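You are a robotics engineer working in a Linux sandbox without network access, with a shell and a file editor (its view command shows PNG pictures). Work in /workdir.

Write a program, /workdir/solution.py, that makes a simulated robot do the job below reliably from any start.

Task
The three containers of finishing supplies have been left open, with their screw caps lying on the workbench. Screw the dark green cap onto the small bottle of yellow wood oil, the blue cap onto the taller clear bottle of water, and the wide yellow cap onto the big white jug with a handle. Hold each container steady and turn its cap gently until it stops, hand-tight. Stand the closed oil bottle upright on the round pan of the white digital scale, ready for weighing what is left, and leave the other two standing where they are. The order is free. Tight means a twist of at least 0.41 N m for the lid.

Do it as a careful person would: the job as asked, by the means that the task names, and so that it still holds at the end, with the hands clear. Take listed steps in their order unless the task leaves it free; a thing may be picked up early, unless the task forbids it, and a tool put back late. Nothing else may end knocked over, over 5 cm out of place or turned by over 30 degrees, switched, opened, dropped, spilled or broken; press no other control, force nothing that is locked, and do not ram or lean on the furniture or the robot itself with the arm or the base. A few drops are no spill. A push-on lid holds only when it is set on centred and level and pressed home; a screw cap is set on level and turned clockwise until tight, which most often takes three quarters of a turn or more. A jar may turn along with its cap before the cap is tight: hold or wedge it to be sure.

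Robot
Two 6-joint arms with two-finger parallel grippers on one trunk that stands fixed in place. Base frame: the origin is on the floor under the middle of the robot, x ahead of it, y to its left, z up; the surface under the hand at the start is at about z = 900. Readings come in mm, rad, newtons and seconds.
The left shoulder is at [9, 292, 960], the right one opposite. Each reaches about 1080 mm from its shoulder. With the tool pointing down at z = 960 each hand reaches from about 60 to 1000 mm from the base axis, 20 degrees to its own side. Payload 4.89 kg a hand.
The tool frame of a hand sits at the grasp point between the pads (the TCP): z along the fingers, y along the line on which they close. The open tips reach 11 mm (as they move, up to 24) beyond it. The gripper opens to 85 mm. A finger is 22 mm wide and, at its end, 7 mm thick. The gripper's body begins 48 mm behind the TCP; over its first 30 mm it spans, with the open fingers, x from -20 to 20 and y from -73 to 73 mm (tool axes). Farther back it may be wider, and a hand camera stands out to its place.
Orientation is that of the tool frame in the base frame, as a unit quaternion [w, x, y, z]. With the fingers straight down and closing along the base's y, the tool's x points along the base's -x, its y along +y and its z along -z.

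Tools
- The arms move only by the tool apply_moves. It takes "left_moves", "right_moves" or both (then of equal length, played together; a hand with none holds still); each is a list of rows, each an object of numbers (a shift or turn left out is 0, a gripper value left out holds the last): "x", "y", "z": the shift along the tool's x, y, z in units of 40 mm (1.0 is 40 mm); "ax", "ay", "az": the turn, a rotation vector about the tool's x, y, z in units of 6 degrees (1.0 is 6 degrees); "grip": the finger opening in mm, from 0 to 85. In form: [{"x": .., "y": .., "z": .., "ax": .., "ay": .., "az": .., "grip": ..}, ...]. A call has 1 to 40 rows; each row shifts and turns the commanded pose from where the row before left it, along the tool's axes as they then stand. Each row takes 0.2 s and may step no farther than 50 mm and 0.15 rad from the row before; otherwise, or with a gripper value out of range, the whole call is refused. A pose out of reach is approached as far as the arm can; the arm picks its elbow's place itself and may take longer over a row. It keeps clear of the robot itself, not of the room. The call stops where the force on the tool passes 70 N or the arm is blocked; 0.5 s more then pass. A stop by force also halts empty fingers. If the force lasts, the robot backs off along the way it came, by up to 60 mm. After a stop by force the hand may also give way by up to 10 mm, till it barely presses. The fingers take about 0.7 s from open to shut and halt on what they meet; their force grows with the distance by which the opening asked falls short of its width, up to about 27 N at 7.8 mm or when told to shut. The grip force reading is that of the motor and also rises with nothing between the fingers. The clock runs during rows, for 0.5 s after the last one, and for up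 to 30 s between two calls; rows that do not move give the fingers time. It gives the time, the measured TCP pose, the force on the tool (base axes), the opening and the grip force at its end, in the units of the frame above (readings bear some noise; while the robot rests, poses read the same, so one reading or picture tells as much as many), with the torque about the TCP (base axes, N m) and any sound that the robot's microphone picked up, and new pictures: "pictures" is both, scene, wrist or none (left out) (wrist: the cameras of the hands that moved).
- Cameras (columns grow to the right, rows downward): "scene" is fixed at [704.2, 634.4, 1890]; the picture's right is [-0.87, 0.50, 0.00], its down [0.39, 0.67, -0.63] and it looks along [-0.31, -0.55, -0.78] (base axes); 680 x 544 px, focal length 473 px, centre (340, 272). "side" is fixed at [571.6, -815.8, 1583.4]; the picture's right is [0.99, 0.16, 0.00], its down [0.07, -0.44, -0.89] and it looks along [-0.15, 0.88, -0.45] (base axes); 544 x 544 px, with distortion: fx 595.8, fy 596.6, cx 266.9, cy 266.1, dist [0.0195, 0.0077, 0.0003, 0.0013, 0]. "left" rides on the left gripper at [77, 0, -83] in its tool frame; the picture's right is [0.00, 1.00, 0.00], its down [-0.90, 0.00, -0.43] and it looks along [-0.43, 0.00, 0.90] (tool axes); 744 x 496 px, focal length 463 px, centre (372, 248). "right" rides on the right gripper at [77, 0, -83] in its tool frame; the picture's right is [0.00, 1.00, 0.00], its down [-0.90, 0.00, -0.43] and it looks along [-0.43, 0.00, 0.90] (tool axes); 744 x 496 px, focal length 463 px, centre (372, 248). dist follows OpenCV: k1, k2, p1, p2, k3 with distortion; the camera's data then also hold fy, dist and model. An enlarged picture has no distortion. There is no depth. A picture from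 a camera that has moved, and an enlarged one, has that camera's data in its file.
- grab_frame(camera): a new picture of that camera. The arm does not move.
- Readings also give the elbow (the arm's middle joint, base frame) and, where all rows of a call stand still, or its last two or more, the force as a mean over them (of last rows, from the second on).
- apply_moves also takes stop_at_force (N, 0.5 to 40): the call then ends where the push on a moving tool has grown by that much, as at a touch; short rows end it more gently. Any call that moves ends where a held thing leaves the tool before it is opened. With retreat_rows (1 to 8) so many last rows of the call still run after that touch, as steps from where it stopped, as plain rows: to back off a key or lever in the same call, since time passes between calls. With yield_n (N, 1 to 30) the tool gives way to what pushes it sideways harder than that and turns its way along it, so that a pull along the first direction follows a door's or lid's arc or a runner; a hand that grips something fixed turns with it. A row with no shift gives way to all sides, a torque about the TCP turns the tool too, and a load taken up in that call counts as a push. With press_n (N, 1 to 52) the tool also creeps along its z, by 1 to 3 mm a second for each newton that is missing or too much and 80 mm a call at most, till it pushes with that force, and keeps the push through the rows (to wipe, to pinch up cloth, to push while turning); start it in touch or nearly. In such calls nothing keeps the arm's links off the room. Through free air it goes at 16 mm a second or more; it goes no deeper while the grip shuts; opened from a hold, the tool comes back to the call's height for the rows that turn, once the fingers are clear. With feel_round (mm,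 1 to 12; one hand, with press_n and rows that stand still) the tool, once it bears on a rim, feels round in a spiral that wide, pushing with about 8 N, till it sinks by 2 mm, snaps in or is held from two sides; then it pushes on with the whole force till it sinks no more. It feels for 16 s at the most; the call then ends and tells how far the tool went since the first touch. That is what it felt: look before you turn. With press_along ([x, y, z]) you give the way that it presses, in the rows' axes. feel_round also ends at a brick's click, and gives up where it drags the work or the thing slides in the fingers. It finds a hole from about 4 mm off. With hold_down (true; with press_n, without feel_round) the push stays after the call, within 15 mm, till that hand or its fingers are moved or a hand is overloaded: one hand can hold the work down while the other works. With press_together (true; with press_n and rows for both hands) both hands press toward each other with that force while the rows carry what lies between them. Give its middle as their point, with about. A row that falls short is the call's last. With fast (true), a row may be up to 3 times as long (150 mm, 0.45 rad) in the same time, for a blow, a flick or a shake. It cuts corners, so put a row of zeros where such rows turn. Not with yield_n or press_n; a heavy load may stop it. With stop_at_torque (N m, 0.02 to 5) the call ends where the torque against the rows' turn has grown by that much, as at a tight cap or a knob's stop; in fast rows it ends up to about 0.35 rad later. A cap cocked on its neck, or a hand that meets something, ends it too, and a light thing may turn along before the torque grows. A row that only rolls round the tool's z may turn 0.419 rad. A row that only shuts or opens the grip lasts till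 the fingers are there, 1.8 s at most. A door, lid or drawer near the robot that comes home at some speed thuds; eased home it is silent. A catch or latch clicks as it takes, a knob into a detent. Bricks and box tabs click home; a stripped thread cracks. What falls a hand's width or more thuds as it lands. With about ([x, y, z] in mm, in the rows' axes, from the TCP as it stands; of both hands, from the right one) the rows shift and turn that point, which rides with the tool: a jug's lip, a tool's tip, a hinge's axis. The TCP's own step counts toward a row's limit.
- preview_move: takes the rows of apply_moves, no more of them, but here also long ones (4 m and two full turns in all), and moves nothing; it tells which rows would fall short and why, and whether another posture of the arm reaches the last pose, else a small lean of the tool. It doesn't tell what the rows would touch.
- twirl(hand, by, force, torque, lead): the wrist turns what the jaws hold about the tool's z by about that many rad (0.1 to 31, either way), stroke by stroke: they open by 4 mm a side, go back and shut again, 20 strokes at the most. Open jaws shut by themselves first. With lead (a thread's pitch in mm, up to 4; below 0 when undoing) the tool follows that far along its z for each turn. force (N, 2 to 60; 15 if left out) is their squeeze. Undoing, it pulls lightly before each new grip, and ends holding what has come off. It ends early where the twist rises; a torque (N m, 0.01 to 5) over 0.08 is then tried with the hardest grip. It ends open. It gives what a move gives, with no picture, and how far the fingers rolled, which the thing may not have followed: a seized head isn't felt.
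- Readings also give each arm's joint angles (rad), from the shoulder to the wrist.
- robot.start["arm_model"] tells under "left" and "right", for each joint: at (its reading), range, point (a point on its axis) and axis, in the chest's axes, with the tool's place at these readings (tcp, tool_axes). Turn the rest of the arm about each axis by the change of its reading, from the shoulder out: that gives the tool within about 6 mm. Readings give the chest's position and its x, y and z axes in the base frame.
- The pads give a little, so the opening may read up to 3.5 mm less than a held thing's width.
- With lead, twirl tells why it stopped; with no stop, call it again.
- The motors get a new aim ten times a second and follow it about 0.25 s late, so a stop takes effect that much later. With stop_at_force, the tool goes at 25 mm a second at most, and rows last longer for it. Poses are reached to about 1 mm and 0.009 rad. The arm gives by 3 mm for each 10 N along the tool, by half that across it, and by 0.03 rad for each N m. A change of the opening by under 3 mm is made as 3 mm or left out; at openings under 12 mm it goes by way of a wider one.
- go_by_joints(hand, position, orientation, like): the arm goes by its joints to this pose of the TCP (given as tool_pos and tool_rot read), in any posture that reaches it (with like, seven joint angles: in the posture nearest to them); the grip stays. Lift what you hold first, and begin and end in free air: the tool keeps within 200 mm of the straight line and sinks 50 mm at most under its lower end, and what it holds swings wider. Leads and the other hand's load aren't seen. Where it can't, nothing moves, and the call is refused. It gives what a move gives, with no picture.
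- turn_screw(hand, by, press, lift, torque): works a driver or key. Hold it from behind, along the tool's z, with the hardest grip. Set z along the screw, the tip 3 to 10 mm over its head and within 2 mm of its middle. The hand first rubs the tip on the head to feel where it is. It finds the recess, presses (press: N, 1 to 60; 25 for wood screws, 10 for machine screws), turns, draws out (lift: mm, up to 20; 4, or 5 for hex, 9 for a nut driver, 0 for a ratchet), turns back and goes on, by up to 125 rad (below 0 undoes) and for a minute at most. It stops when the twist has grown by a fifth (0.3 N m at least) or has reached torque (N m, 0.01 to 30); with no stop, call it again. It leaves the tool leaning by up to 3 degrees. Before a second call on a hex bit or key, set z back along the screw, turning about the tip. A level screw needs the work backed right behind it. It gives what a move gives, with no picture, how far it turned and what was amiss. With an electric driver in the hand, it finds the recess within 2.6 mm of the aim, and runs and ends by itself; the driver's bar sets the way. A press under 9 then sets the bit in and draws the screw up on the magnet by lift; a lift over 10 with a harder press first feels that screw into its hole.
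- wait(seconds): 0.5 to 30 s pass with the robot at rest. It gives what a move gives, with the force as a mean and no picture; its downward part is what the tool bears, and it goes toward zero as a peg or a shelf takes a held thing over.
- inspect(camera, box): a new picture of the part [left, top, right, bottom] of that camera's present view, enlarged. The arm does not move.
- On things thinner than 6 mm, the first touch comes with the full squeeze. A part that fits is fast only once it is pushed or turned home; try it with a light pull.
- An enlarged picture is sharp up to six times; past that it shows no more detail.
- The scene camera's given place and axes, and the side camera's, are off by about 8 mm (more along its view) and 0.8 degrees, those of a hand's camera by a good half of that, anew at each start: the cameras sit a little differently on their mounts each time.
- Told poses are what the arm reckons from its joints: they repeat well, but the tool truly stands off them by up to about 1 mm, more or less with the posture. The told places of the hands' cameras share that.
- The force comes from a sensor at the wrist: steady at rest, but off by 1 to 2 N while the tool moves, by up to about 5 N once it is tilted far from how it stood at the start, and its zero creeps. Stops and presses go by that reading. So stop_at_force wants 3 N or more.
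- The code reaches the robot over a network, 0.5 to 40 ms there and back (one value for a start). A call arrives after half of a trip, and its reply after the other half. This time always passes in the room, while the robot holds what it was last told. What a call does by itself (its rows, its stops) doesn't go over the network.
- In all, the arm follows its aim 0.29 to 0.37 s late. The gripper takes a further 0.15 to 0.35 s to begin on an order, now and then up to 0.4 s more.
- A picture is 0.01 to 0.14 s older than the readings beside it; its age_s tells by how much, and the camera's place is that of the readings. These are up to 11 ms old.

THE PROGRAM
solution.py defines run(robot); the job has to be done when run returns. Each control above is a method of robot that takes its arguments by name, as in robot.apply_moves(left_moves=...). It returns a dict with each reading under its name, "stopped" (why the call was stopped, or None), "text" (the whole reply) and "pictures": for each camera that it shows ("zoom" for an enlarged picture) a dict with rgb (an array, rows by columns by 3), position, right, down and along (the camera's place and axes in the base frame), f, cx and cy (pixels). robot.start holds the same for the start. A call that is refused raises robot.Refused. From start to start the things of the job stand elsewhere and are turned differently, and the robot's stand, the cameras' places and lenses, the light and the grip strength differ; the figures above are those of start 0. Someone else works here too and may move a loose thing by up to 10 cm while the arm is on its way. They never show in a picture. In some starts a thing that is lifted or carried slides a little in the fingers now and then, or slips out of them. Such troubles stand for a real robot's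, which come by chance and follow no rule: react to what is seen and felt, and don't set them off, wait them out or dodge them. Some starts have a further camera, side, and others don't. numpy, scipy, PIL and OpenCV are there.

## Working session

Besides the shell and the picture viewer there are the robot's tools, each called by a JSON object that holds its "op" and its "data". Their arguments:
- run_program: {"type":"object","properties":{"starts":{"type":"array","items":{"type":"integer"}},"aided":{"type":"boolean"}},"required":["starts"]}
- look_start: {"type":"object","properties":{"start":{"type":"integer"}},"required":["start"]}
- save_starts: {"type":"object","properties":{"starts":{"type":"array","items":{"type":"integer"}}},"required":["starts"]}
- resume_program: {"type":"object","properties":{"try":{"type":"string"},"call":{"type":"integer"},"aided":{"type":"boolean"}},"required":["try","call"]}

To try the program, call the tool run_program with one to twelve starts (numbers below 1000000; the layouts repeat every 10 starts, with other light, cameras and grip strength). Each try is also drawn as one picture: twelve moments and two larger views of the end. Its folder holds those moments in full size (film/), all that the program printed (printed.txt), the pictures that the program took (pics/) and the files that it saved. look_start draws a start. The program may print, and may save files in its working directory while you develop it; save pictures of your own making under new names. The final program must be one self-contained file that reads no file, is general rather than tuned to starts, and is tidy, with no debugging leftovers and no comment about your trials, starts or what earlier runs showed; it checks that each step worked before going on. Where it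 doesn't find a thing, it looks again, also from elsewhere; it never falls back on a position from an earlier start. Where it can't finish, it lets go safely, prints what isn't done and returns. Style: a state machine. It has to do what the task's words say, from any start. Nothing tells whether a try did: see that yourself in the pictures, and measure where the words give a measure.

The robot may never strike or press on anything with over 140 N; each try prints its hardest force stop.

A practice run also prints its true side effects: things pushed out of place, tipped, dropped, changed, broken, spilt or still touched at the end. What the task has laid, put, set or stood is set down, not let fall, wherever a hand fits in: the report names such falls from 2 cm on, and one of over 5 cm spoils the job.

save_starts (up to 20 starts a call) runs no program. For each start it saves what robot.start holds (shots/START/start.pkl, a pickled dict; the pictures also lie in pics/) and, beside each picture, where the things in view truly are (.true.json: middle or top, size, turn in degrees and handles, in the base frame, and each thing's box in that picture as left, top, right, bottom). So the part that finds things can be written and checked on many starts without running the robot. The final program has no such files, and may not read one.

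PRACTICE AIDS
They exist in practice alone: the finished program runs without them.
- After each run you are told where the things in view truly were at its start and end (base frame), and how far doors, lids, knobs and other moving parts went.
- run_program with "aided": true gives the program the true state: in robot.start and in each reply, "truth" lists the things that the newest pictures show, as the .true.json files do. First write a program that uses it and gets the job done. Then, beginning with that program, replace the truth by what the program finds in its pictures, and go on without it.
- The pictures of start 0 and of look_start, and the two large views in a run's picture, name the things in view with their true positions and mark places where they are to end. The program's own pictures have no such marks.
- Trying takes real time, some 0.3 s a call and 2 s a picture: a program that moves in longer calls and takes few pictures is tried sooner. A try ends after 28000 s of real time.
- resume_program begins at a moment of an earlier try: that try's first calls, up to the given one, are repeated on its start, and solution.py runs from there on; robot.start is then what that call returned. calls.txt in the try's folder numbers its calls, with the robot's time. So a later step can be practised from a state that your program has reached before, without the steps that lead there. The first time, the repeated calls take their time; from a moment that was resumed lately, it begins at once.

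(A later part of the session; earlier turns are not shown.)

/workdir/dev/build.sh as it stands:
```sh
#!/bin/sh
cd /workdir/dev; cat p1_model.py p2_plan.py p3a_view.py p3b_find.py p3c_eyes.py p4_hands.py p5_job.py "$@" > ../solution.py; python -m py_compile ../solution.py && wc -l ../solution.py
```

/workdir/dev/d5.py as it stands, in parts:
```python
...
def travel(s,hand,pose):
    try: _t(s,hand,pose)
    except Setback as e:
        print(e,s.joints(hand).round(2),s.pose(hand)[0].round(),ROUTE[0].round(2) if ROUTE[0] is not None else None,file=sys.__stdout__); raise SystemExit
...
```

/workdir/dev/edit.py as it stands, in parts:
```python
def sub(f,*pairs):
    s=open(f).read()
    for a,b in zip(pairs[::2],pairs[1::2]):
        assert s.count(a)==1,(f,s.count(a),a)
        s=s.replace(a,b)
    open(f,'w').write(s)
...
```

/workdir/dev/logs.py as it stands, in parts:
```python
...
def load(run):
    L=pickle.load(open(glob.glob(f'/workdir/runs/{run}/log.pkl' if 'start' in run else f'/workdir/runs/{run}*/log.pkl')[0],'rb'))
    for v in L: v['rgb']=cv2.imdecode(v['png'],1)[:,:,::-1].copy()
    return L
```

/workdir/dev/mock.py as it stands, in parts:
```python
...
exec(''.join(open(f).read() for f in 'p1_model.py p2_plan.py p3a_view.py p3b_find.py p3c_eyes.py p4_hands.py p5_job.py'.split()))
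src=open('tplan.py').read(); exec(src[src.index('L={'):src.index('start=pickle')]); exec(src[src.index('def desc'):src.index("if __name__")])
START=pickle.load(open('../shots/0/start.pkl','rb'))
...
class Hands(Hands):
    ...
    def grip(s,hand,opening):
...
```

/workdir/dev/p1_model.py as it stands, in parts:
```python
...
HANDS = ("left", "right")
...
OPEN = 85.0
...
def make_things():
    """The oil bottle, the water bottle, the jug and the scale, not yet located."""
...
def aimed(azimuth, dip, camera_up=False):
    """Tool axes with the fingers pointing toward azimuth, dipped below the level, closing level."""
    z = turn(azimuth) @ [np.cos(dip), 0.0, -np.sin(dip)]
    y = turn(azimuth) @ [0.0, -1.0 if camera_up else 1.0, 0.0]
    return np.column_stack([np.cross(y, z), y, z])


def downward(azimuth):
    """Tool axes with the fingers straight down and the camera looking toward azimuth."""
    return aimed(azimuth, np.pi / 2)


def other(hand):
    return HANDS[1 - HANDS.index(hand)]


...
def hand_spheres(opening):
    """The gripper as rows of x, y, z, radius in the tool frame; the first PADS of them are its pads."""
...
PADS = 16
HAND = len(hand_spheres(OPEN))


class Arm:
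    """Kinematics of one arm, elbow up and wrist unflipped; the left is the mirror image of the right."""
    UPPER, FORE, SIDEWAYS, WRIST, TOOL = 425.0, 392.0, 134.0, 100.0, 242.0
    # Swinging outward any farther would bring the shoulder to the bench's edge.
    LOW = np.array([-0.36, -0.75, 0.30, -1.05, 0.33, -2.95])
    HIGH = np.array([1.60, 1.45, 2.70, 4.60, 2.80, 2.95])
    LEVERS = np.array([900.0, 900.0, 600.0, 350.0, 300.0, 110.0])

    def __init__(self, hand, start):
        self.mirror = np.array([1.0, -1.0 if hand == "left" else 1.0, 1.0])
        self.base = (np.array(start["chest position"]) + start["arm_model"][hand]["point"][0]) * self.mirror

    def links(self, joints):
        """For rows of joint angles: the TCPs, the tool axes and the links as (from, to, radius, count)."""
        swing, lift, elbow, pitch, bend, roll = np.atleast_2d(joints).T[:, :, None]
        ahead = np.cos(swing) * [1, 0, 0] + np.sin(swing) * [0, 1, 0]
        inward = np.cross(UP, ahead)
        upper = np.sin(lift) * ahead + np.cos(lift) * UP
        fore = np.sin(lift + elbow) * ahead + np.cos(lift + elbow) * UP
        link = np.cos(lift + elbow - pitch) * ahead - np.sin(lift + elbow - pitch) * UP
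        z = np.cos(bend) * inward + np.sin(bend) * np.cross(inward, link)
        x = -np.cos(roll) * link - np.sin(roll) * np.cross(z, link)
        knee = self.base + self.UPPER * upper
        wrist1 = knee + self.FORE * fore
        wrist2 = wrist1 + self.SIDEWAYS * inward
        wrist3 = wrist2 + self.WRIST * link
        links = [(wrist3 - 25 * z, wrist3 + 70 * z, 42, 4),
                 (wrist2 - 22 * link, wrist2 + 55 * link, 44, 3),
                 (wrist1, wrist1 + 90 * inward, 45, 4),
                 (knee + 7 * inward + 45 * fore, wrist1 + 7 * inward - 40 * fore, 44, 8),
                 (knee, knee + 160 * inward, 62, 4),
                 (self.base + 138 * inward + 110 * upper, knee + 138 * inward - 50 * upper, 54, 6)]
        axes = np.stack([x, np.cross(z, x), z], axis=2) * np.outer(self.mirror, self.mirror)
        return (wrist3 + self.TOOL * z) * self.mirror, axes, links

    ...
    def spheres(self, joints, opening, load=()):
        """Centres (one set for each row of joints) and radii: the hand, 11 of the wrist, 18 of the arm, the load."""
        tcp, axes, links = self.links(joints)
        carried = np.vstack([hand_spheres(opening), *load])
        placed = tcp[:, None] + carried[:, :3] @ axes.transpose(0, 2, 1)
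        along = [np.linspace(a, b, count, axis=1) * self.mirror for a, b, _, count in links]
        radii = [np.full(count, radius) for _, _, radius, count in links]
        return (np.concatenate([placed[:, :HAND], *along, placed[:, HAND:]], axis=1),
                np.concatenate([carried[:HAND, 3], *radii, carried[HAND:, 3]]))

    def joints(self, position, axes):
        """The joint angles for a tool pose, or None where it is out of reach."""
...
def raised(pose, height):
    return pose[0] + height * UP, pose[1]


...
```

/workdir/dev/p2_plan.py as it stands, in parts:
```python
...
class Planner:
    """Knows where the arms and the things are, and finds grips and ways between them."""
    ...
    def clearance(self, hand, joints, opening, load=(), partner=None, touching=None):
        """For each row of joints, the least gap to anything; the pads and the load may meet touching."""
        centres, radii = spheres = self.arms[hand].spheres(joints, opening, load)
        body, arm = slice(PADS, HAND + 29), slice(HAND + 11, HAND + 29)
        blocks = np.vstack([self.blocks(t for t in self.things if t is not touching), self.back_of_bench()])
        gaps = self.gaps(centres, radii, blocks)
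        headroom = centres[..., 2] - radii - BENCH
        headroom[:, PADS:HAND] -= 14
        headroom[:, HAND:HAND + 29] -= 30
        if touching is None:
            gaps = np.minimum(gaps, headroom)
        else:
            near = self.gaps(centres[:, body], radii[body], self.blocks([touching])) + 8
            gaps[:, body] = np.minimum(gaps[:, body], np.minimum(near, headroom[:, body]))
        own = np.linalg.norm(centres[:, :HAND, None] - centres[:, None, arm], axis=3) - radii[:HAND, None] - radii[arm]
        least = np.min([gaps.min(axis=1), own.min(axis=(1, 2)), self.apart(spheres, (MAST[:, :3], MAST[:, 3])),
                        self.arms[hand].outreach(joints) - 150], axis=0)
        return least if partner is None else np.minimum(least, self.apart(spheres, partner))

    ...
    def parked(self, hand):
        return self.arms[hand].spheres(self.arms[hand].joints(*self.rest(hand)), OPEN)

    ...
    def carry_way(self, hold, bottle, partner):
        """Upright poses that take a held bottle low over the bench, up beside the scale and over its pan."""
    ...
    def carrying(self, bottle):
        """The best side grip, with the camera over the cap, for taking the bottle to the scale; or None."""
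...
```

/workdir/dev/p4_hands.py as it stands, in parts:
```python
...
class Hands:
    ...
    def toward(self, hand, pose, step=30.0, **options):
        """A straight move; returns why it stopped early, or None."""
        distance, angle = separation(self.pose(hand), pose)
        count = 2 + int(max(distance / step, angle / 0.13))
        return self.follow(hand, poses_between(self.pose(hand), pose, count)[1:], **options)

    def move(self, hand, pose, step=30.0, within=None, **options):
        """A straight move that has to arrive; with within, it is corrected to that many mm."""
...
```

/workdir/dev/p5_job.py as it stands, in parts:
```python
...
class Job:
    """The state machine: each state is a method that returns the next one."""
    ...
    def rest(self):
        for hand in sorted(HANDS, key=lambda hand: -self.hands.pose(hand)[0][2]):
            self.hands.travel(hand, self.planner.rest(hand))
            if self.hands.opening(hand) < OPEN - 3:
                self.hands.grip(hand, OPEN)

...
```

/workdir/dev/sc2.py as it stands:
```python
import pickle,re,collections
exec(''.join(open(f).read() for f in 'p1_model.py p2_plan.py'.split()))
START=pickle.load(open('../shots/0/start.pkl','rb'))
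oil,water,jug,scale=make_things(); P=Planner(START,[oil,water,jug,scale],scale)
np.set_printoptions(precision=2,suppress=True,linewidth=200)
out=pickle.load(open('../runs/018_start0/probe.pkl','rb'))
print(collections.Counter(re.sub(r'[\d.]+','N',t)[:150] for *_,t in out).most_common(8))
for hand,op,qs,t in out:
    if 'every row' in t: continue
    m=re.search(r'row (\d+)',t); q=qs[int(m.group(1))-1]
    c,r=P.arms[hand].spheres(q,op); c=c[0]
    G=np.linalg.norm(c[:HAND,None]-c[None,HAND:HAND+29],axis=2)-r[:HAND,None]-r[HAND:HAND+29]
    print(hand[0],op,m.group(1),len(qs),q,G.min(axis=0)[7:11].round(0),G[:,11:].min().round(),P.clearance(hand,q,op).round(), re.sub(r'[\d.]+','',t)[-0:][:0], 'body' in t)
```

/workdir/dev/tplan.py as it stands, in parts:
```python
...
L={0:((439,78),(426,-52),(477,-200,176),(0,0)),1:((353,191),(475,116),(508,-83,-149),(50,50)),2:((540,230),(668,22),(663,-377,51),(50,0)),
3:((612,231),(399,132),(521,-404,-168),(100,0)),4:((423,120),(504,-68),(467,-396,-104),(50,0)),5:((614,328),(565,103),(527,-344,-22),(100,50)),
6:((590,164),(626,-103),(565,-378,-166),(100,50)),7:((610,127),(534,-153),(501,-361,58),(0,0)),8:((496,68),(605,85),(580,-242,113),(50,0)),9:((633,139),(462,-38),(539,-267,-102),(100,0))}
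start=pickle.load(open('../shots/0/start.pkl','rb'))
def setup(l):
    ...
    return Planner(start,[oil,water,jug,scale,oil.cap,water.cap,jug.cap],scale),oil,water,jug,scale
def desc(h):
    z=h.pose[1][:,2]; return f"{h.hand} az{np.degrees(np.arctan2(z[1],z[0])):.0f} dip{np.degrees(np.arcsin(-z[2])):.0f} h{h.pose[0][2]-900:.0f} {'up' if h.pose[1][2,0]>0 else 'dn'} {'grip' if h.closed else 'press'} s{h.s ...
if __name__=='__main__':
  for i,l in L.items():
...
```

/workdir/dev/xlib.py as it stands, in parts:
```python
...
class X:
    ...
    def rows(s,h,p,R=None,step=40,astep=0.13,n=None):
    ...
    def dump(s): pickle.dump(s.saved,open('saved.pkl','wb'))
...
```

```bash
cd /workdir/dev; cat > sc3.py <<'E'
exec(open('sc2.py').read().split('print(coll')[0])
def name(i): return 'hand%d'%i if i<HAND else ['w3']*4 and (['w3']*4+['w2']*3+['w1']*4+['fore']*8+['elb']*4+['up']*6)[i-HAND]+str(i-HAND)
for hand,op,qs,t in out:
    if 'every row' in t: continue
    m=re.search(r'row (\d+)',t); q=qs[int(m.group(1))-1]
    c,r=P.arms[hand].spheres(q,op); c=c[0]
    if 'other arm' in t:
        o,ro=P.parked(other(hand)); o=o[0]; G=cdist(c,o)-r[:,None]-ro; i,j=np.unravel_index(G.argmin(),G.shape)
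        print(hand[0],op,q,P.arms[hand].links(q)[0][0].round(),name(i),name(j),G.min().round(),re.search(r'short by [^;]*',t).group(0))
    elif q[4]<2.2: print('BODY',hand[0],op,q,P.arms[hand].links(q)[0][0].round(),P.arms[hand].links(q)[1][0][:,2],t[:200])
print([t for *_,t in out if 'no clear' not in t and 'every' not in t][:3])
print(P.arms['right'].base)
E
python sc3.py
```

```text
l 85 [0.9  0.32 1.98 2.07 0.67 1.07] [ 111. -165.  935.] hand50 up23 91.0 short by 13.0 mm and 0.017 rad
l 35 [ 1.14  0.01  1.92  3.41  0.81 -1.57] [  17. -210. 1334.] hand8 elb22 11.0 short by 28.0 mm and 0.087 rad
r 85 [ 1.04  0.33  1.92  4.27  0.33 -0.57] [ -16.  170. 1240.] hand4 up27 27.0 short by 18.0 mm and 0.052 rad
r 85 [ 1.07  1.    0.61  0.47  1.14 -1.7 ] [138. 211. 992.] hand29 up23 63.0 short by 22.0 mm and 0.052 rad
r 85 [1.05 0.3  1.77 1.29 0.67 2.02] [  -1.  120. 1001.] hand50 up23 12.0 short by 4.0 mm and 0.017 rad
r 85 [ 0.92  0.88  1.13 -0.24  0.52  1.45] [ 104.  209. 1061.] hand4 up23 36.0 short by 12.0 mm and 0.052 rad
BODY r 85 [ 0.25  0.51  1.67 -0.32  1.74 -2.24] [ 335. -254. 1237.] [-0.53 -0.31  0.79] right hand would fall short: row 33 (row 33: the arm would meet the robot's body; short by 3.0 mm and 0.035 rad; another posture of the arm reaches the last pose)
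BODY r 85 [ 0.46 -0.1   2.16  0.45  1.66  1.72] [  61. -294. 1108.] [-0.85 -0.53  0.04] right hand would fall short: row 31, 32 (row 31: the arm would meet the robot's body; short by 9.0 mm and 0.07 rad; no clear posture reaches the last pose from here; it does with the tool turned by [0
r 85 [ 1.1   0.55  0.68  0.02  0.64 -1.82] [  -9.  167. 1307.] hand0 up27 12.0 short by 16.0 mm and 0.035 rad
BODY r 85 [-0.26 -0.08  2.34  0.9   1.19 -1.06] [ 185. -222.  991.] [-0.78  0.59 -0.19] right hand would fall short: row 36, 37, 38 (row 36: the arm would meet the robot's body; short by 8.0 mm and 0.035 rad; no clear posture reaches the last pose from here; it does with the tool turned 
r 85 [1.1  0.37 2.22 3.64 1.24 0.93] [145. 216. 996.] hand12 up23 31.0 short by 22.0 mm and 0.035 rad
r 85 [ 1.08  0.62  1.54  2.87  0.64 -1.88] [ 125.  390. 1041.] hand54 up23 35.0 short by 28.0 mm and 0.07 rad
BODY r 35 [-0.13 -0.41  2.29  1.01  1.7  -1.75] [ 158. -329.  999.] [-0.77 -0.04 -0.64] right hand would fall short: row 33, 34, 35, 36, 37, 38, 39, 40 (row 33: the arm would meet the robot's body; short by 13.0 mm and 0.052 rad; no clear posture reaches the last pose from here)
r 35 [1.13 0.92 0.68 0.55 1.47 2.3 ] [159. 164. 998.] hand25 up23 56.0 short by 11.0 mm and 0.035 rad
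r 35 [ 1.08  0.84  0.91  0.17  0.98 -1.07] [  59.  150. 1076.] hand54 up23 25.0 short by 3.0 mm and 0.0 rad
r 35 [1.01 1.24 0.34 0.59 0.36 0.58] [168. 430. 969.] hand16 up23 131.0 short by 11.0 mm and 0.017 rad
BODY r 35 [ 1.34 -0.55  2.44  0.55  0.99  1.03] [-206. -381. 1055.] [-0.72 -0.66 -0.19] right hand would fall short: row 38, 39, 40 (row 38: the arm would meet the robot's body; short by 12.0 mm and 0.035 rad; no clear posture reaches the last pose from here; it does with the tool turned
r 35 [1.06 0.63 1.05 0.71 0.91 1.8 ] [  75.  189. 1069.] hand30 up23 23.0 short by 5.0 mm and 0.017 rad
r 35 [ 1.06  0.26  0.88  0.33  0.33 -2.74] [ -25.  174. 1406.] hand4 elb22 3.0 short by 17.0 mm and 0.052 rad
r 35 [ 1.23  0.56  1.22  1.85  1.58 -0.71] [ 180.  309. 1002.] hand37 up23 16.0 short by 13.0 mm and 0.017 rad
r 35 [ 1.07  0.74  0.99  1.29  1.19 -1.26] [185. 273. 964.] hand31 up23 75.0 short by 18.0 mm and 0.035 rad
r 35 [ 1.39 -0.04  2.02  3.41  1.6  -0.05] [  42.  188. 1292.] hand12 up27 23.0 short by 17.0 mm and 0.035 rad
["right hand would fall short: row 32, 33, 34, 35, 36, 37, 38, 39, 40 (row 32: the arm would meet the robot's body; short by 4.0 mm and 0.035 rad; another posture of the arm reaches the last pose)", "right hand would fall short: row 33 (row 33: the arm would meet the robot's body; short by 3.0 mm and 0.035 rad; another posture of the arm reaches the last pose)", "right hand would fall short: row 39, 40 (row 39: the arm would meet the robot's body; short by 5.0 mm and 0.052 rad; another posture of the arm reaches the last pose)"]
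[  60.  -419.9  960. ]
```

```bash
cd /workdir/dev; cat > probe.py <<'E'

def run(robot):
    job = Job(robot); P, H = job.planner, job.hands
    job.rest(); H.grip('right', 33)
    H.travel('left', (np.array([250., 520, 1400]), downward(0.5)))
    pose = np.array([510., 270, 1095]), aimed(np.radians(-10.32), np.radians(18.78), True)
    H.travel('right', raised(pose, 150))
    print(H.joints('right'))
    H.move('right', raised(pose, 100)); print(H.joints('right'), H.reading['text'][-300:])
    for q5 in (2.55, 2.6, 2.65, 2.7):
        q = H.joints('right'); q[4] = q5; q[5] = -2.33
        p, a = P.arms['right'].links(q)[:2]
        H.toward('right', (p[0], a[0]))
        for g in (33, 50, 70, 85):
            r = robot.preview_move(right_moves=[{'grip': g}]); print(q5, H.joints('right')[4], g, {k: v for k, v in r.items() if k != 'pictures'})
E
./build.sh probe.py
```

```text
1619 ../solution.py
```

{"op": "run_program", "data": {"starts": [0], "aided": true}}

```text
start 0: the program crashed; ended at 7 s after 5 calls; force stops 0; side effects: none; picture: runs/019_start0/film.png
truly, at the start (base frame, mm): bottle of wood oil middle [439.0, 78.0, 974.0], turned 128.0 degrees; bottle of clean water middle [426.0, -52.0, 994.0], turned -126.0 degrees; deionised water jug middle [477.0, -200.0, 1034.0], turned 176.0 degrees; scale pan top [781.0, 292.0, 937.0], turned -90.0 degrees; lid middle [300.0, -200.0, 911.0], turned -90.0 degrees; lid middle [330.0, 270.0, 908.0], turned -90.0 degrees; lid middle [300.0, 50.0, 908.0], turned -90.0 degrees
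truly, at the end (base frame, mm): bottle of wood oil middle [439.0, 78.0, 974.0], turned 128.0 degrees; bottle of clean water middle [426.0, -52.0, 994.0], turned -126.0 degrees; deionised water jug middle [477.0, -200.0, 1034.0], turned 176.0 degrees; scale pan top [781.0, 292.0, 937.0], turned -90.0 degrees; lid middle [330.0, 270.0, 908.0], turned -90.0 degrees
Traceback (most recent call last):
  File "solution.py", line 1609, in run
    H.travel('left', (np.array([250., 520, 1400]), downward(0.5)))
    ~~~~~~~~^^^^^^^^^^^^^^^^^^^^^^^^^^^^^^^^^^^^^^^^^^^^^^^^^^^^^^
  File "solution.py", line 1107, in travel
    raise Setback(f"the {hand} hand has no room where it has to go")
<run_path>.Setback: the left hand has no room where it has to go
```

```bash
cd /workdir/dev; sed -i "/H.travel('left'/d" probe.py; sed -i "s/    H.travel('right', raised(pose, 150))/    pose = pose[0] + [60, -170, 60], pose[1]; H.travel('right', raised(pose, 150))/" probe.py; ./build.sh probe.py
```

```text
1618 ../solution.py
```

{"op": "run_program", "data": {"starts": [0], "aided": true}}

```text
start 0: the program ran to its end; ended at 20 s after 28 calls; force stops 0; side effects: none; picture: runs/020_start0/film.png
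truly, at the start (base frame, mm): bottle of wood oil middle [439.0, 78.0, 974.0], turned 128.0 degrees; bottle of clean water middle [426.0, -52.0, 994.0], turned -126.0 degrees; deionised water jug middle [477.0, -200.0, 1034.0], turned 176.0 degrees; scale pan top [781.0, 292.0, 937.0], turned -90.0 degrees; lid middle [300.0, -200.0, 911.0], turned -90.0 degrees; lid middle [330.0, 270.0, 908.0], turned -90.0 degrees; lid middle [300.0, 50.0, 908.0], turned -90.0 degrees
truly, at the end (base frame, mm): bottle of wood oil middle [439.0, 78.0, 974.0], turned 128.0 degrees; bottle of clean water middle [426.0, -52.0, 994.0], turned -126.0 degrees; deionised water jug middle [477.0, -200.0, 1034.0], turned 176.0 degrees; scale pan top [781.0, 292.0, 937.0], turned -90.0 degrees; blue scale tare button middle [651.0, 288.0, 929.0], slid to -0.0 (shut 0.0, open 2.0); pink scale power button middle [660.0, 314.0, 929.0], slid to -0.0 (shut 0.0, open 2.0); lid middle [330.0, 270.0, 908.0], turned -90.0 degrees; lid middle [300.0, 50.0, 908.0], turned -90.0 degrees
truly, parts that move: blue scale tare button slides from 0 (shut) to 2 (open) mm: -0 at the start, -0 to -0 on the way, -0 at the end; pink scale power button slides from 0 (shut) to 2 (open) mm: -0 at the start, -0 to -0 on the way, -0 at the end
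'size': [60.0, 60.0, 148.0], 'yaw': 128.0, 'tilt': 0, 'foot_top_z': [900.0, 1048.0]}, {'name': 'bottle of clean water', 'centre': [426.0, -52.0, 994.0], 'size': [74.0, 74.0, 188.0], 'yaw': -126.0, 'tilt': 0, 'foot_top_z': [900.0, 1088.0]}, {'name': 'deionised water jug', 'centre': [477.0, -200.0, 1034.0], 'size': [170.0, 118.0, 268.0], 'yaw': 176.0, 'tilt': 0, 'foot_top_z': [900.0, 1168.0], 'handles': [[408.0, -196.0, 1071.0]]}, {'name': 'scale pan', 'top': [781.0, 292.0, 937.0], 'size': [100.0, 100.0], 'yaw': -90.0}, {'name': 'blue scale tare button', 'centre': [651.0, 288.0, 929.0], 'handles': [[651.0, 288.0, 930.0]], 'moves': 'slides', 'axis': [0.0, 0.0, -1.0], 'now': -0.0, 'shut_open': [0.0, 2.0]}, {'name': 'pink scale power button', 'centre': [660.0, 314.0, 929.0], 'handles': [[660.0, 314.0, 930.0]], 'moves': 'slides', 'axis': [0.0, 0.0, -1.0], 'now': -0.0, 'shut_open': [0.0, 2.0]}, {'name': 'lid', 'centre': [330.0, 270.0, 908.0], 'size': [34.0, 34.0, 16.0], 'yaw': -90.0, 'tilt': 0, 'foot_top_z': [900.0, 916.0]}, {'name': 'lid', 'centre': [300.0, 50.0, 908.0], 'size': [34.0, 34.0, 16.0], 'yaw': -90.0, 'tilt': 0, 'foot_top_z': [900.0, 916.0]}]}
2.7 2.693 85 {'stopped': None, 'text': 'every row is in reach', 'every row is in reach': '', 'truth': [{'name': 'bottle of wood oil', 'centre': [439.0, 78.0, 974.0], 'size': [60.0, 60.0, 148.0], 'yaw': 128.0, 'tilt': 0, 'foot_top_z': [900.0, 1048.0]}, {'name': 'bottle of clean water', 'centre': [426.0, -52.0, 994.0], 'size': [74.0, 74.0, 188.0], 'yaw': -126.0, 'tilt': 0, 'foot_top_z': [900.0, 1088.0]}, {'name': 'deionised water jug', 'centre': [477.0, -200.0, 1034.0], 'size': [170.0, 118.0, 268.0], 'yaw': 176.0, 'tilt': 0, 'foot_top_z': [900.0, 1168.0], 'handles': [[408.0, -196.0, 1071.0]]}, {'name': 'scale pan', 'top': [781.0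, 292.0, 937.0], 'size': [100.0, 100.0], 'yaw': -90.0}, {'name': 'blue scale tare button', 'centre': [651.0, 288.0, 929.0], 'handles': [[651.0, 288.0, 930.0]], 'moves': 'slides', 'axis': [0.0, 0.0, -1.0], 'now': -0.0, 'shut_open': [0.0, 2.0]}, {'name': 'pink scale power button', 'centre': [660.0, 314.0, 929.0], 'handles': [[660.0, 314.0, 930.0]], 'moves': 'slides', 'axis': [0.0, 0.0, -1.0], 'now': -0.0, 'shut_open': [0.0, 2.0]}, {'name': 'lid', 'centre': [330.0, 270.0, 908.0], 'size': [34.0, 34.0, 16.0], 'yaw': -90.0, 'tilt': 0, 'foot_top_z': [900.0, 916.0]}, {'name': 'lid', 'centre': [300.0, 50.0, 908.0], 'size': [34.0, 34.0, 16.0], 'yaw': -90.0, 'tilt': 0, 'foot_top_z': [900.0, 916.0]}]}
```

```bash
cd /workdir/runs; cut -c1-200 020_start0/printed.txt | sed "s/'truth.*//"
```

```text
[ 0.887  0.407  1.292  2.66   2.546 -2.616]
[ 0.887  0.428  1.391  2.784  2.546 -2.618] ipper_force: 0.0
right_joint angles: [0.887, 0.428, 0.0, 1.391, 2.784, 2.546, -2.618]
right_elbow: [166.1, -279.1, 1346.7]
right joints allow a turn about the tool's z of: [5.585, -0.349]
chest position: [-0.1, 0.1, 960.0]
chest axes: [[1.0, 0.0, 0.0001], [0.0, 1.0, 0.0001], [-0.0001, -0.0001, 1.0]]
2.55 2.557 33 {'stopped': None, 'text': 'every row is in reach', 'every row is in reach': '', 
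2.55 2.557 50 {'stopped': None, 'text': 'every row is in reach', 'every row is in reach': '', 
2.55 2.557 70 {'stopped': None, 'text': 'every row is in reach', 'every row is in reach': '', 
2.55 2.557 85 {'stopped': None, 'text': 'every row is in reach', 'every row is in reach': '', 
2.6 2.594 33 {'stopped': None, 'text': 'every row is in reach', 'every row is in reach': '', 
2.6 2.594 50 {'stopped': None, 'text': 'every row is in reach', 'every row is in reach': '', 
2.6 2.594 70 {'stopped': None, 'text': 'every row is in reach', 'every row is in reach': '', 
2.6 2.594 85 {'stopped': None, 'text': 'every row is in reach', 'every row is in reach': '', 
2.65 2.648 33 {'stopped': None, 'text': 'every row is in reach', 'every row is in reach': '', 
2.65 2.648 50 {'stopped': None, 'text': 'every row is in reach', 'every row is in reach': '', 
2.65 2.648 70 {'stopped': None, 'text': 'every row is in reach', 'every row is in reach': '', 
2.65 2.648 85 {'stopped': None, 'text': 'every row is in reach', 'every row is in reach': '', 
2.7 2.693 33 {'stopped': None, 'text': 'every row is in reach', 'every row is in reach': '', 
2.7 2.693 50 {'stopped': None, 'text': 'every row is in reach', 'every row is in reach': '', 
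2.7 2.693 70 {'stopped': None, 'text': 'every row is in reach', 'every row is in reach': '', 
2.7 2.693 85 {'stopped': None, 'text': 'every row is in reach', 'every row is in reach': '', 
```

```bash
cd /workdir/dev; cp -r p*.py bak1/ ; export OMP_NUM_THREADS=1 OPENBLAS_NUM_THREADS=1; time python mock.py 0 0 10 v 2>&1 | cut -c1-330; cat edit.py
```

```text
(0, 0, 0) ok cpu 16 calls 352 rows 1585 pics 84 least 11  
       oil:r60 left az-140 dip20 h58 up grip s30 | carry left az180 dip36 h72 up grip s31 | wat:r60 left az-150 dip28 h85 dn grip s26 | jug:r120 left az-50 dip28 h184 dn grip s27
(1, 1, 0) ok cpu 15 calls 361 rows 1681 pics 88 least 11  
       oil:r60 left az-140 dip20 h58 up grip s31 | carry left az-140 dip36 h72 up grip s30 | wat:r60 left az-120 dip20 h105 dn grip s26 | jug:l120 right az70 dip36 h185 dn grip s29
(2, 2, 0) ok cpu 22 calls 369 rows 1740 pics 89 least 10  
       oil:l60 right az-20 dip36 h72 dn grip s25 | carry left az-150 dip36 h72 up grip s31 | wat:r60 left az-120 dip28 h105 dn grip s27 | jug:r120 left az-90 dip36 h185 dn grip s27
(3, 3, 0) ok cpu 20 calls 427 rows 1931 pics 103 least 10  
       oil:l60 right az100 dip36 h72 dn grip s26 | carry left az100 dip36 h58 up grip s28 | cap put at [429. -44.] lie 0 | wat:l60 right az160 dip28 h85 dn grip s26 | jug:r120 left az-30 dip20 h183 dn grip s27
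(4, 4, 0) ok cpu 15 calls 362 rows 1653 pics 88 least 11  
       oil:r60 left az-150 dip20 h58 up grip s31 | carry left az170 dip36 h72 up grip s31 | wat:l60 right az140 dip28 h85 dn grip s27 | jug:r120 left az-110 dip45 h243 dn press s24
(5, 5, 0) ok cpu 15 calls 366 rows 1685 pics 88 least 6  
       oil:l60 right az-10 dip36 h72 dn grip s24 | carry left az130 dip36 h72 up grip s30 | wat:r60 left az-130 dip28 h85 dn grip s27 | jug:r90 left az-40 dip35 h240 dn press s22
(6, 6, 0) ok cpu 15 calls 362 rows 1713 pics 88 least 5  
       oil:r60 left az-140 dip20 h58 up grip s31 | carry left az-150 dip36 h72 up grip s31 | wat:r60 left az-130 dip28 h85 dn grip s26 | jug:r120 left az-30 dip20 h183 dn grip s27
(7, 7, 0) ok cpu 16 calls 340 rows 1537 pics 84 least 9  
       oil:l60 right az120 dip36 h72 dn grip s27 | carry left az80 dip36 h72 up grip s28 | wat:r60 left az-140 dip28 h85 dn grip s26 | jug:r120 left az-120 dip36 h185 dn grip s28
(8, 8, 0) ok cpu 32 calls 357 rows 1685 pics 87 least 11  
       oil:r60 left az-70 dip36 h72 dn grip s26 | carry left az-70 dip36 h72 up grip s24 | wat:r60 left az-130 dip28 h105 dn grip s27 | jug:r120 left az-110 dip36 h185 dn grip s28
(9, 9, 0) ok cpu 16 calls 359 rows 1665 pics 87 least 12  
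       oil:r60 left az-100 dip36 h72 dn grip s28 | carry left az-120 dip36 h72 up grip s30 | wat:r60 left az-150 dip28 h85 dn grip s27 | jug:r120 left az-100 dip45 h243 dn press s25
10 of 10
def sub(f,*pairs):
    s=open(f).read()
    for a,b in zip(pairs[::2],pairs[1::2]):
        assert s.count(a)==1,(f,s.count(a),a)
        s=s.replace(a,b)
    open(f,'w').write(s)
def between(f,a,b,new):
    s=open(f).read(); i=s.index(a); j=s.index(b,i) if b else len(s)
    open(f,'w').write(s[:i]+new+s[j:])
real	1m38.119s
user	2m56.086s
sys	0m6.895s
```

```bash
cd /workdir/dev; python - <<'E'
from edit import *
sub('p1_model.py',
'''    # Swinging outward any farther would bring the shoulder to the bench's edge.
''','''    # Swinging outward any farther would bring the shoulder to the bench's edge, and bending, the hand to its wrist.
''',
'HIGH = np.array([1.60, 1.45, 2.70, 4.60, 2.80, 2.95])','HIGH = np.array([1.60, 1.45, 2.70, 4.60, 2.46, 2.95])',
'''                 (knee, knee + 160 * inward, 62, 4),
                 (self.base + 138 * inward + 110 * upper, knee + 138 * inward - 50 * upper, 54, 6)]
''','''                 (knee, knee + 160 * inward, 76, 4),
                 (shoulder + 110 * upper, shoulder + 375 * upper, 70, 6),
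                 (shoulder - 138 * inward, shoulder, 90, 3)]
''',
'''        knee = self.base + self.UPPER * upper
''','''        shoulder, knee = self.base + 138 * inward, self.base + self.UPPER * upper
''',
'''the hand, 11 of the wrist, 18 of the arm, the load."""''','''of the hand, the wrist, the arm and the load."""''',
'''HAND = len(hand_spheres(OPEN))
''','''HAND = len(hand_spheres(OPEN))
FOREARM, ELBOW, SHOULDER, LOAD = HAND + np.array([11, 19, 29, 32])  # where each part begins among an arm's spheres
''')
sub('p2_plan.py',
'body, arm = slice(PADS, HAND + 29), slice(HAND + 11, HAND + 29)','body, arm = slice(PADS, LOAD), slice(FOREARM, LOAD)',
'''        headroom[:, PADS:HAND] -= 14
        headroom[:, HAND:HAND + 29] -= 30
''','''        headroom[:, PADS:SHOULDER] -= 14
        headroom[:, HAND:ELBOW] -= 16
        headroom[:, SHOULDER:LOAD] = np.inf
''',
'own.min(axis=(1, 2)), self','own.min(axis=(1, 2)) - 20, self')
E
cat > sc4.py <<'E'
exec(open('sc2.py').read().split('print(coll')[0])
F=[];
for hand,op,qs,t in out:
    if 'every row' in t: continue
    m=re.search(r'row (\d+)',t); q=qs[int(m.group(1))-1]
    c=P.clearance(hand,q,op,partner=P.parked(other(hand)))[0]
    if q[4]<2.52 and c>-5: print(hand[0],op,q,c.round(),'body' in t,P.arms[hand].links(q)[0][0].round())
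for h in HANDS: print(P.clearance(h,P.arms[h].joints(*P.rest(h)),85,partner=P.parked(other(h))), P.clearance(h,np.delete(START[h+'_joint angles'],2),85,partner=P.parked(other(h))))
E
python sc4.py;  export OMP_NUM_THREADS=1 OPENBLAS_NUM_THREADS=1; time python mock.py 0 0 10 v 2>&1 | cut -c1-330
```

```text
l 35 [ 1.14  0.01  1.92  3.41  0.81 -1.57] -4.0 False [  17. -210. 1334.]
r 85 [ 1.04  0.33  1.92  4.27  0.33 -0.57] 11.0 False [ -16.  170. 1240.]
r 85 [1.05 0.3  1.77 1.29 0.67 2.02] -4.0 False [  -1.  120. 1001.]
r 85 [ 0.92  0.88  1.13 -0.24  0.52  1.45] 6.0 False [ 104.  209. 1061.]
r 85 [ 1.1   0.55  0.68  0.02  0.64 -1.82] -4.0 False [  -9.  167. 1307.]
r 35 [0.95 0.45 1.12 0.29 2.49 1.03] 0.0 True [ 380.  -76. 1205.]
r 35 [ 1.08  0.84  0.91  0.17  0.98 -1.07] 9.0 False [  59.  150. 1076.]
r 35 [1.06 0.63 1.05 0.71 0.91 1.8 ] 7.0 False [  75.  189. 1069.]
r 35 [ 1.39 -0.04  2.02  3.41  1.6  -0.05] 7.0 False [  42.  188. 1292.]
[71.78] [84.4]
[71.53] [85.01]
(0, 0, 0) ok cpu 17 calls 352 rows 1594 pics 84 least 11  
       oil:r60 left az-140 dip20 h58 up grip s30 | carry left az-160 dip36 h72 up grip s30 | wat:r60 left az-150 dip28 h85 dn grip s26 | jug:r120 left az-50 dip28 h184 dn grip s27
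(1, 1, 0) FAIL cpu 80 calls 403 rows 1589 pics 79 least 11  {'choose: no way to go on': 16}
       oil:r60 left az-140 dip20 h58 up grip s31 | wat:r60 left az-120 dip20 h105 dn grip s26 | jug:l120 right az70 dip36 h185 dn grip s29
(2, 2, 0) FAIL cpu 105 calls 397 rows 1667 pics 79 least 12  {'choose: no way to go on': 16}
       oil:l60 right az100 dip36 h72 dn grip s26 | wat:r60 left az-120 dip28 h105 dn grip s27 | jug:r120 left az-90 dip36 h185 dn grip s27
(3, 3, 0) FAIL cpu 128 calls 405 rows 1524 pics 79 least 4  {'choose: no way to go on': 16}
       oil:l60 right az100 dip36 h72 dn grip s26 | wat:l60 right az160 dip28 h85 dn grip s26 | jug:r120 left az-30 dip28 h184 dn grip s27
(4, 4, 0) ok cpu 20 calls 362 rows 1660 pics 88 least 11  
       oil:r60 left az-150 dip20 h58 up grip s31 | carry left az-160 dip36 h72 up grip s30 | wat:l60 right az140 dip28 h85 dn grip s27 | jug:r120 left az-110 dip45 h243 dn press s24
(5, 5, 0) FAIL cpu 91 calls 395 rows 1538 pics 78 least 12  {'choose: no way to go on': 16}
       oil:l60 right az10 dip36 h72 dn grip s24 | wat:r60 left az-130 dip28 h85 dn grip s27 | jug:r90 left az-40 dip35 h240 dn press s22
(6, 6, 0) ok cpu 16 calls 362 rows 1715 pics 88 least 8  
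       oil:r60 left az-140 dip20 h58 up grip s31 | carry left az-150 dip36 h72 up grip s31 | wat:r60 left az-130 dip28 h85 dn grip s26 | jug:r120 left az-30 dip20 h183 dn grip s27
(7, 7, 0) ok cpu 18 calls 341 rows 1544 pics 84 least 11  
       oil:l60 right az120 dip36 h72 dn grip s27 | carry left az-120 dip36 h72 up grip s28 | wat:r60 left az-140 dip28 h85 dn grip s26 | jug:r120 left az-120 dip36 h185 dn grip s28
(8, 8, 0) ok cpu 17 calls 357 rows 1685 pics 87 least 11  
       oil:r60 left az-70 dip36 h72 dn grip s26 | carry left az-70 dip36 h72 up grip s24 | wat:r60 left az-130 dip28 h105 dn grip s27 | jug:r120 left az-110 dip36 h185 dn grip s28
(9, 9, 0) ok cpu 17 calls 359 rows 1665 pics 87 least 12  
       oil:r60 left az-100 dip36 h72 dn grip s28 | carry left az-120 dip36 h72 up grip s30 | wat:r60 left az-150 dip28 h85 dn grip s27 | jug:r120 left az-100 dip45 h243 dn press s25
6 of 10
real	4m25.449s
user	8m21.252s
sys	0m8.394s
```

```bash
cd /workdir/dev; cat > sc5.py <<'E'
import pickle,sys,time
exec(''.join(open(f).read() for f in 'p1_model.py p2_plan.py'.split()))
src=open('tplan.py').read(); exec(src[src.index('L={'):src.index('start=pickle')]); exec(src[src.index('def desc'):src.index("if __name__")])
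START=pickle.load(open('../shots/0/start.pkl','rb'))
np.set_printoptions(precision=2,suppress=True,linewidth=200)
def setup(n):
    oil,water,jug,scale=make_things(); o,w,j,d=L[n]; d=np.array(d,float)
    oil.xy=np.array(o,float);water.xy=np.array(w,float);jug.xy=np.array(j[:2],float);jug.yaw=np.radians(j[2]); scale.xy=d+[781,292]
    water.cap.xy=d+[300,50];jug.cap.xy=d+[300,-200]
    return Planner(START,[oil,water,jug,scale,water.cap,jug.cap],scale),oil
if __name__=='__main__':
  for hi in (2.8,2.6):
    Arm.HIGH[4]=hi
    for n in range(10):
        P,oil=setup(n); h=P.carrying(oil)
        if not h: print(hi,n,None); continue
        way=P.carry_way(h,oil,P.parked(other(h.hand)))[1]
        print(hi,n,desc(h),np.array([P.arms[h.hand].joints(*p)[4:] for p in way]).ravel())
E
python sc5.py
```

```text
2.8 0 left az180 dip36 h72 up grip s31 [ 1.3   0.2   1.84 -0.21  2.36 -0.83  2.36 -0.83  2.47 -1.15]
2.8 1 left az-140 dip36 h72 up grip s30 [ 1.08  0.4   1.81 -0.18  2.49 -1.27  2.49 -1.27  2.49 -1.26]
2.8 2 left az-150 dip36 h72 up grip s31 [ 1.21  0.28  1.99 -0.33  2.51 -1.75  2.51 -1.75  2.51 -1.44]
2.8 3 left az80 dip36 h72 up grip s26 [ 2.47 -1.14  2.51 -1.44  2.5  -1.79  2.5  -1.79  2.42 -2.18]
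2.8 4 left az170 dip36 h72 up grip s31 [ 1.44  0.09  1.99 -0.33  2.46 -1.12  2.46 -1.12  2.51 -1.44]
2.8 5 left az-150 dip36 h72 up grip s24 [ 1.31  0.2   2.12 -0.46  2.51 -1.72  2.51 -1.72  2.51 -1.56]
2.8 6 left az-150 dip36 h72 up grip s31 [ 1.13  0.35  1.95 -0.29  2.51 -1.72  2.51 -1.72  2.51 -1.56]
2.8 7 left az-120 dip36 h72 up grip s28 [0.81 0.77 0.63 1.69 1.04 2.7  1.04 2.7  1.01 2.66]
2.8 8 left az-70 dip36 h72 up grip s24 [0.74 2.22 0.74 2.22 0.76 2.28 0.76 2.28 0.81 2.37]
2.8 9 left az-120 dip36 h72 up grip s30 [0.82 0.75 0.63 1.63 0.99 2.64 0.99 2.64 1.03 2.69]
2.6 0 left az180 dip36 h72 up grip s31 [ 1.3   0.2   1.84 -0.21  2.36 -0.83  2.36 -0.83  2.47 -1.15]
2.6 1 left az-140 dip36 h72 up grip s30 [ 1.08  0.4   1.81 -0.18  2.49 -1.27  2.49 -1.27  2.49 -1.26]
2.6 2 left az-170 dip36 h72 up grip s31 [ 1.41  0.12  2.18 -0.54  2.37 -2.31  2.37 -2.31  2.46 -2.03]
2.6 3 left az80 dip36 h72 up grip s23 [ 2.47 -1.14  2.51 -1.44  2.5  -1.79  2.5  -1.79  2.42 -2.18]
2.6 4 left az150 dip36 h72 up grip s31 [ 1.64 -0.05  2.18 -0.54  2.51 -1.67  2.51 -1.67  2.46 -2.03]
2.6 5 left az-150 dip36 h72 up grip s24 [ 1.31  0.2   2.12 -0.46  2.51 -1.72  2.51 -1.72  2.51 -1.56]
2.6 6 left az-150 dip36 h72 up grip s31 [1.13 0.35 0.64 1.38 1.27 2.91 1.27 2.91 1.13 2.8 ]
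2.6 7 left az-120 dip36 h72 up grip s28 [0.81 0.77 0.63 1.69 1.04 2.7  1.04 2.7  1.01 2.66]
2.6 8 left az-70 dip36 h72 up grip s24 [0.74 2.22 0.74 2.22 0.76 2.28 0.76 2.28 0.81 2.37]
2.6 9 left az-120 dip36 h72 up grip s30 [0.82 0.75 0.63 1.63 0.99 2.64 0.99 2.64 1.03 2.69]
```

```bash
cd /workdir/dev; cat > probe.py <<'E'

import pickle
def run(robot):
    job = Job(robot); P, H = job.planner, job.hands
    job.rest(); out = []; hand = 'right'; arm = P.arms[hand]
    for opening in (85, 60, 34, 0):
        H.grip(hand, opening)
        for pitch in (1.5, 2.6):
          for roll in np.arange(-2.9, 2.91, 0.1):
            q0 = H.joints(hand); q1 = q0.copy(); q1[3:] = pitch, 2.3, roll; q1[1] += 0.1; q2 = q1.copy(); q2[4] = 2.96
            qs = np.vstack([np.linspace(q0, q1, 18)[1:], np.linspace(q1, q2, 23)[1:]])
            rows, (position, axes) = [], H.pose(hand)
            for p, a in zip(*arm.links(qs)[:2]):
                rows.append(dict(zip(("x", "y", "z", "ax", "ay", "az"), map(float, [*(axes.T @ (p - position) / 40), *(Rotation.from_matrix(axes.T @ a).as_rotvec(degrees=True) / 6)]))))
                position, axes = p, a
            out.append((hand, opening, qs, robot.preview_move(**{hand + '_moves': rows})['text'][:300]))
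    pickle.dump(out, open('probe.pkl', 'wb'))
E
./build.sh probe.py
```

```text
1624 ../solution.py
```

{"op": "run_program", "data": {"starts": [0], "aided": true}}

```text
start 0: the program ran to its end; ended at 18 s after 480 calls; force stops 0; side effects: none; picture: runs/021_start0/film.png
truly, at the start (base frame, mm): bottle of wood oil middle [439.0, 78.0, 974.0], turned 128.0 degrees; bottle of clean water middle [426.0, -52.0, 994.0], turned -126.0 degrees; deionised water jug middle [477.0, -200.0, 1034.0], turned 176.0 degrees; scale pan top [781.0, 292.0, 937.0], turned -90.0 degrees; lid middle [300.0, -200.0, 911.0], turned -90.0 degrees; lid middle [330.0, 270.0, 908.0], turned -90.0 degrees; lid middle [300.0, 50.0, 908.0], turned -90.0 degrees
truly, at the end (base frame, mm): bottle of wood oil middle [439.0, 78.0, 974.0], turned 128.0 degrees; bottle of clean water middle [426.0, -52.0, 994.0], turned -126.0 degrees; deionised water jug middle [477.0, -200.0, 1034.0], turned 176.0 degrees; scale pan top [781.0, 292.0, 937.0], turned -90.0 degrees; lid middle [330.0, 270.0, 908.0], turned -90.0 degrees
```

```bash
cd /workdir/dev; cat > sc6.py <<'E'
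exec(open('sc2.py').read().split('print(coll')[0].replace('018','021'))
T={}
for hand,op,qs,t in out:
    m=re.search(r'row (\d+)',t); k=int(m.group(1))-1 if m else 38
    T.setdefault(round(qs[-1][5],1),[]).append(qs[k][4] if k>=17 else 0)
for r,v in T.items(): print(r,np.array(v))
E
python sc6.py
```

```text
-2.9 [2.96 2.96 2.96 2.96 2.96 2.96 2.96 2.96]
-2.8 [2.96 2.96 2.96 2.96 2.96 2.96 2.96 2.96]
-2.7 [2.72 2.96 2.96 2.96 2.96 2.96 2.96 2.96]
-2.6 [2.63 2.66 2.75 2.96 2.96 2.96 2.96 2.96]
-2.5 [2.6  2.6  2.69 2.69 2.81 2.96 2.96 2.96]
-2.4 [2.6  2.57 2.66 2.66 2.78 2.78 2.96 2.96]
-2.3 [2.6  2.57 2.66 2.63 2.75 2.72 2.96 2.96]
-2.2 [2.6  2.57 2.69 2.63 2.75 2.72 2.93 2.96]
-2.1 [2.6  2.57 2.69 2.66 2.78 2.72 2.93 2.93]
-2.0 [2.6  2.57 2.66 2.63 2.75 2.72 2.93 2.9 ]
-1.9 [2.63 2.57 2.69 2.63 2.75 2.72 2.93 2.93]
-1.8 [2.63 2.6  2.69 2.63 2.75 2.72 2.93 2.93]
-1.7 [2.66 2.6  2.72 2.66 2.78 2.72 2.93 2.93]
-1.6 [2.69 2.63 2.75 2.69 2.81 2.75 2.93 2.9 ]
-1.5 [2.72 2.69 2.78 2.72 2.84 2.78 2.96 2.93]
-1.4 [2.78 2.72 2.81 2.75 2.87 2.81 2.96 2.96]
-1.3 [2.81 2.75 2.87 2.81 2.9  2.84 2.96 2.96]
-1.2 [2.87 2.81 2.9  2.84 2.96 2.9  2.96 2.96]
-1.1 [2.9  2.87 2.96 2.9  2.96 2.96 2.96 2.96]
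-1.0 [2.96 2.93 2.96 2.96 2.96 2.96 2.96 2.96]
-0.9 [2.96 2.96 2.96 2.96 2.96 2.96 2.96 2.96]
-0.8 [2.96 2.96 2.96 2.96 2.96 2.96 2.96 2.96]
-0.7 [2.96 2.96 2.96 2.96 2.96 2.96 2.96 2.96]
-0.6 [2.96 2.96 2.96 2.96 2.96 2.96 2.96 2.96]
-0.5 [2.96 2.96 2.96 2.96 2.96 2.96 2.96 2.96]
-0.4 [2.96 2.96 2.96 2.96 2.96 2.96 2.96 2.96]
-0.3 [2.96 2.96 2.96 2.96 2.96 2.96 2.96 2.96]
-0.2 [2.96 2.96 2.96 2.96 2.96 2.96 2.96 2.96]
-0.1 [2.96 2.96 2.96 2.96 2.96 2.96 2.96 2.96]
0.0 [2.96 2.96 2.96 2.96 2.96 2.96 2.96 2.96]
0.1 [2.96 2.96 2.96 2.96 2.96 2.96 2.96 2.96]
0.2 [2.96 2.96 2.96 2.96 2.96 2.96 2.96 2.96]
0.3 [2.96 2.96 2.96 2.96 2.96 2.96 2.96 2.96]
0.4 [2.96 2.96 2.96 2.96 2.96 2.96 2.96 2.96]
0.5 [2.66 2.72 2.81 2.96 2.96 2.96 2.96 2.96]
0.6 [2.63 2.6  2.72 2.75 2.96 2.96 2.96 2.96]
0.7 [2.6  2.57 2.69 2.66 2.78 2.96 2.96 2.96]
0.8 [2.6  2.57 2.66 2.63 2.75 2.75 2.96 2.96]
0.9 [2.6  2.57 2.69 2.63 2.75 2.72 2.93 2.96]
1.0 [2.6  2.57 2.69 2.63 2.75 2.72 2.93 2.96]
1.1 [2.6  2.57 2.69 2.63 2.78 2.75 2.93 2.93]
1.2 [2.6  2.57 2.66 2.63 2.75 2.72 2.93 2.93]
1.3 [2.63 2.57 2.69 2.63 2.75 2.72 2.93 2.93]
1.4 [2.66 2.6  2.69 2.66 2.78 2.72 2.93 2.93]
1.5 [2.69 2.63 2.72 2.69 2.78 2.75 2.93 2.9 ]
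1.6 [2.72 2.66 2.75 2.72 2.81 2.78 2.93 2.9 ]
1.7 [2.75 2.69 2.81 2.75 2.87 2.81 2.96 2.93]
1.8 [2.81 2.75 2.84 2.78 2.9  2.84 2.96 2.96]
1.9 [2.84 2.78 2.87 2.84 2.93 2.87 2.96 2.96]
2.0 [2.9  2.84 2.93 2.87 2.96 2.93 2.96 2.96]
2.1 [2.93 2.9  2.96 2.93 2.96 2.96 2.96 2.96]
2.2 [2.96 2.96 2.96 2.96 2.96 2.96 2.96 2.96]
2.3 [2.96 2.96 2.96 2.96 2.96 2.96 2.96 2.96]
2.4 [2.96 2.96 2.96 2.96 2.96 2.96 2.96 2.96]
2.5 [2.96 2.96 2.96 2.96 2.96 2.96 2.96 2.96]
2.6 [2.96 2.96 2.96 2.96 2.96 2.96 2.96 2.96]
2.7 [2.96 2.96 2.96 2.96 2.96 2.96 2.96 2.96]
2.8 [2.96 2.96 2.96 2.96 2.96 2.96 2.96 2.96]
2.9 [2.96 2.96 2.96 2.96 2.96 2.96 2.96 2.96]
```

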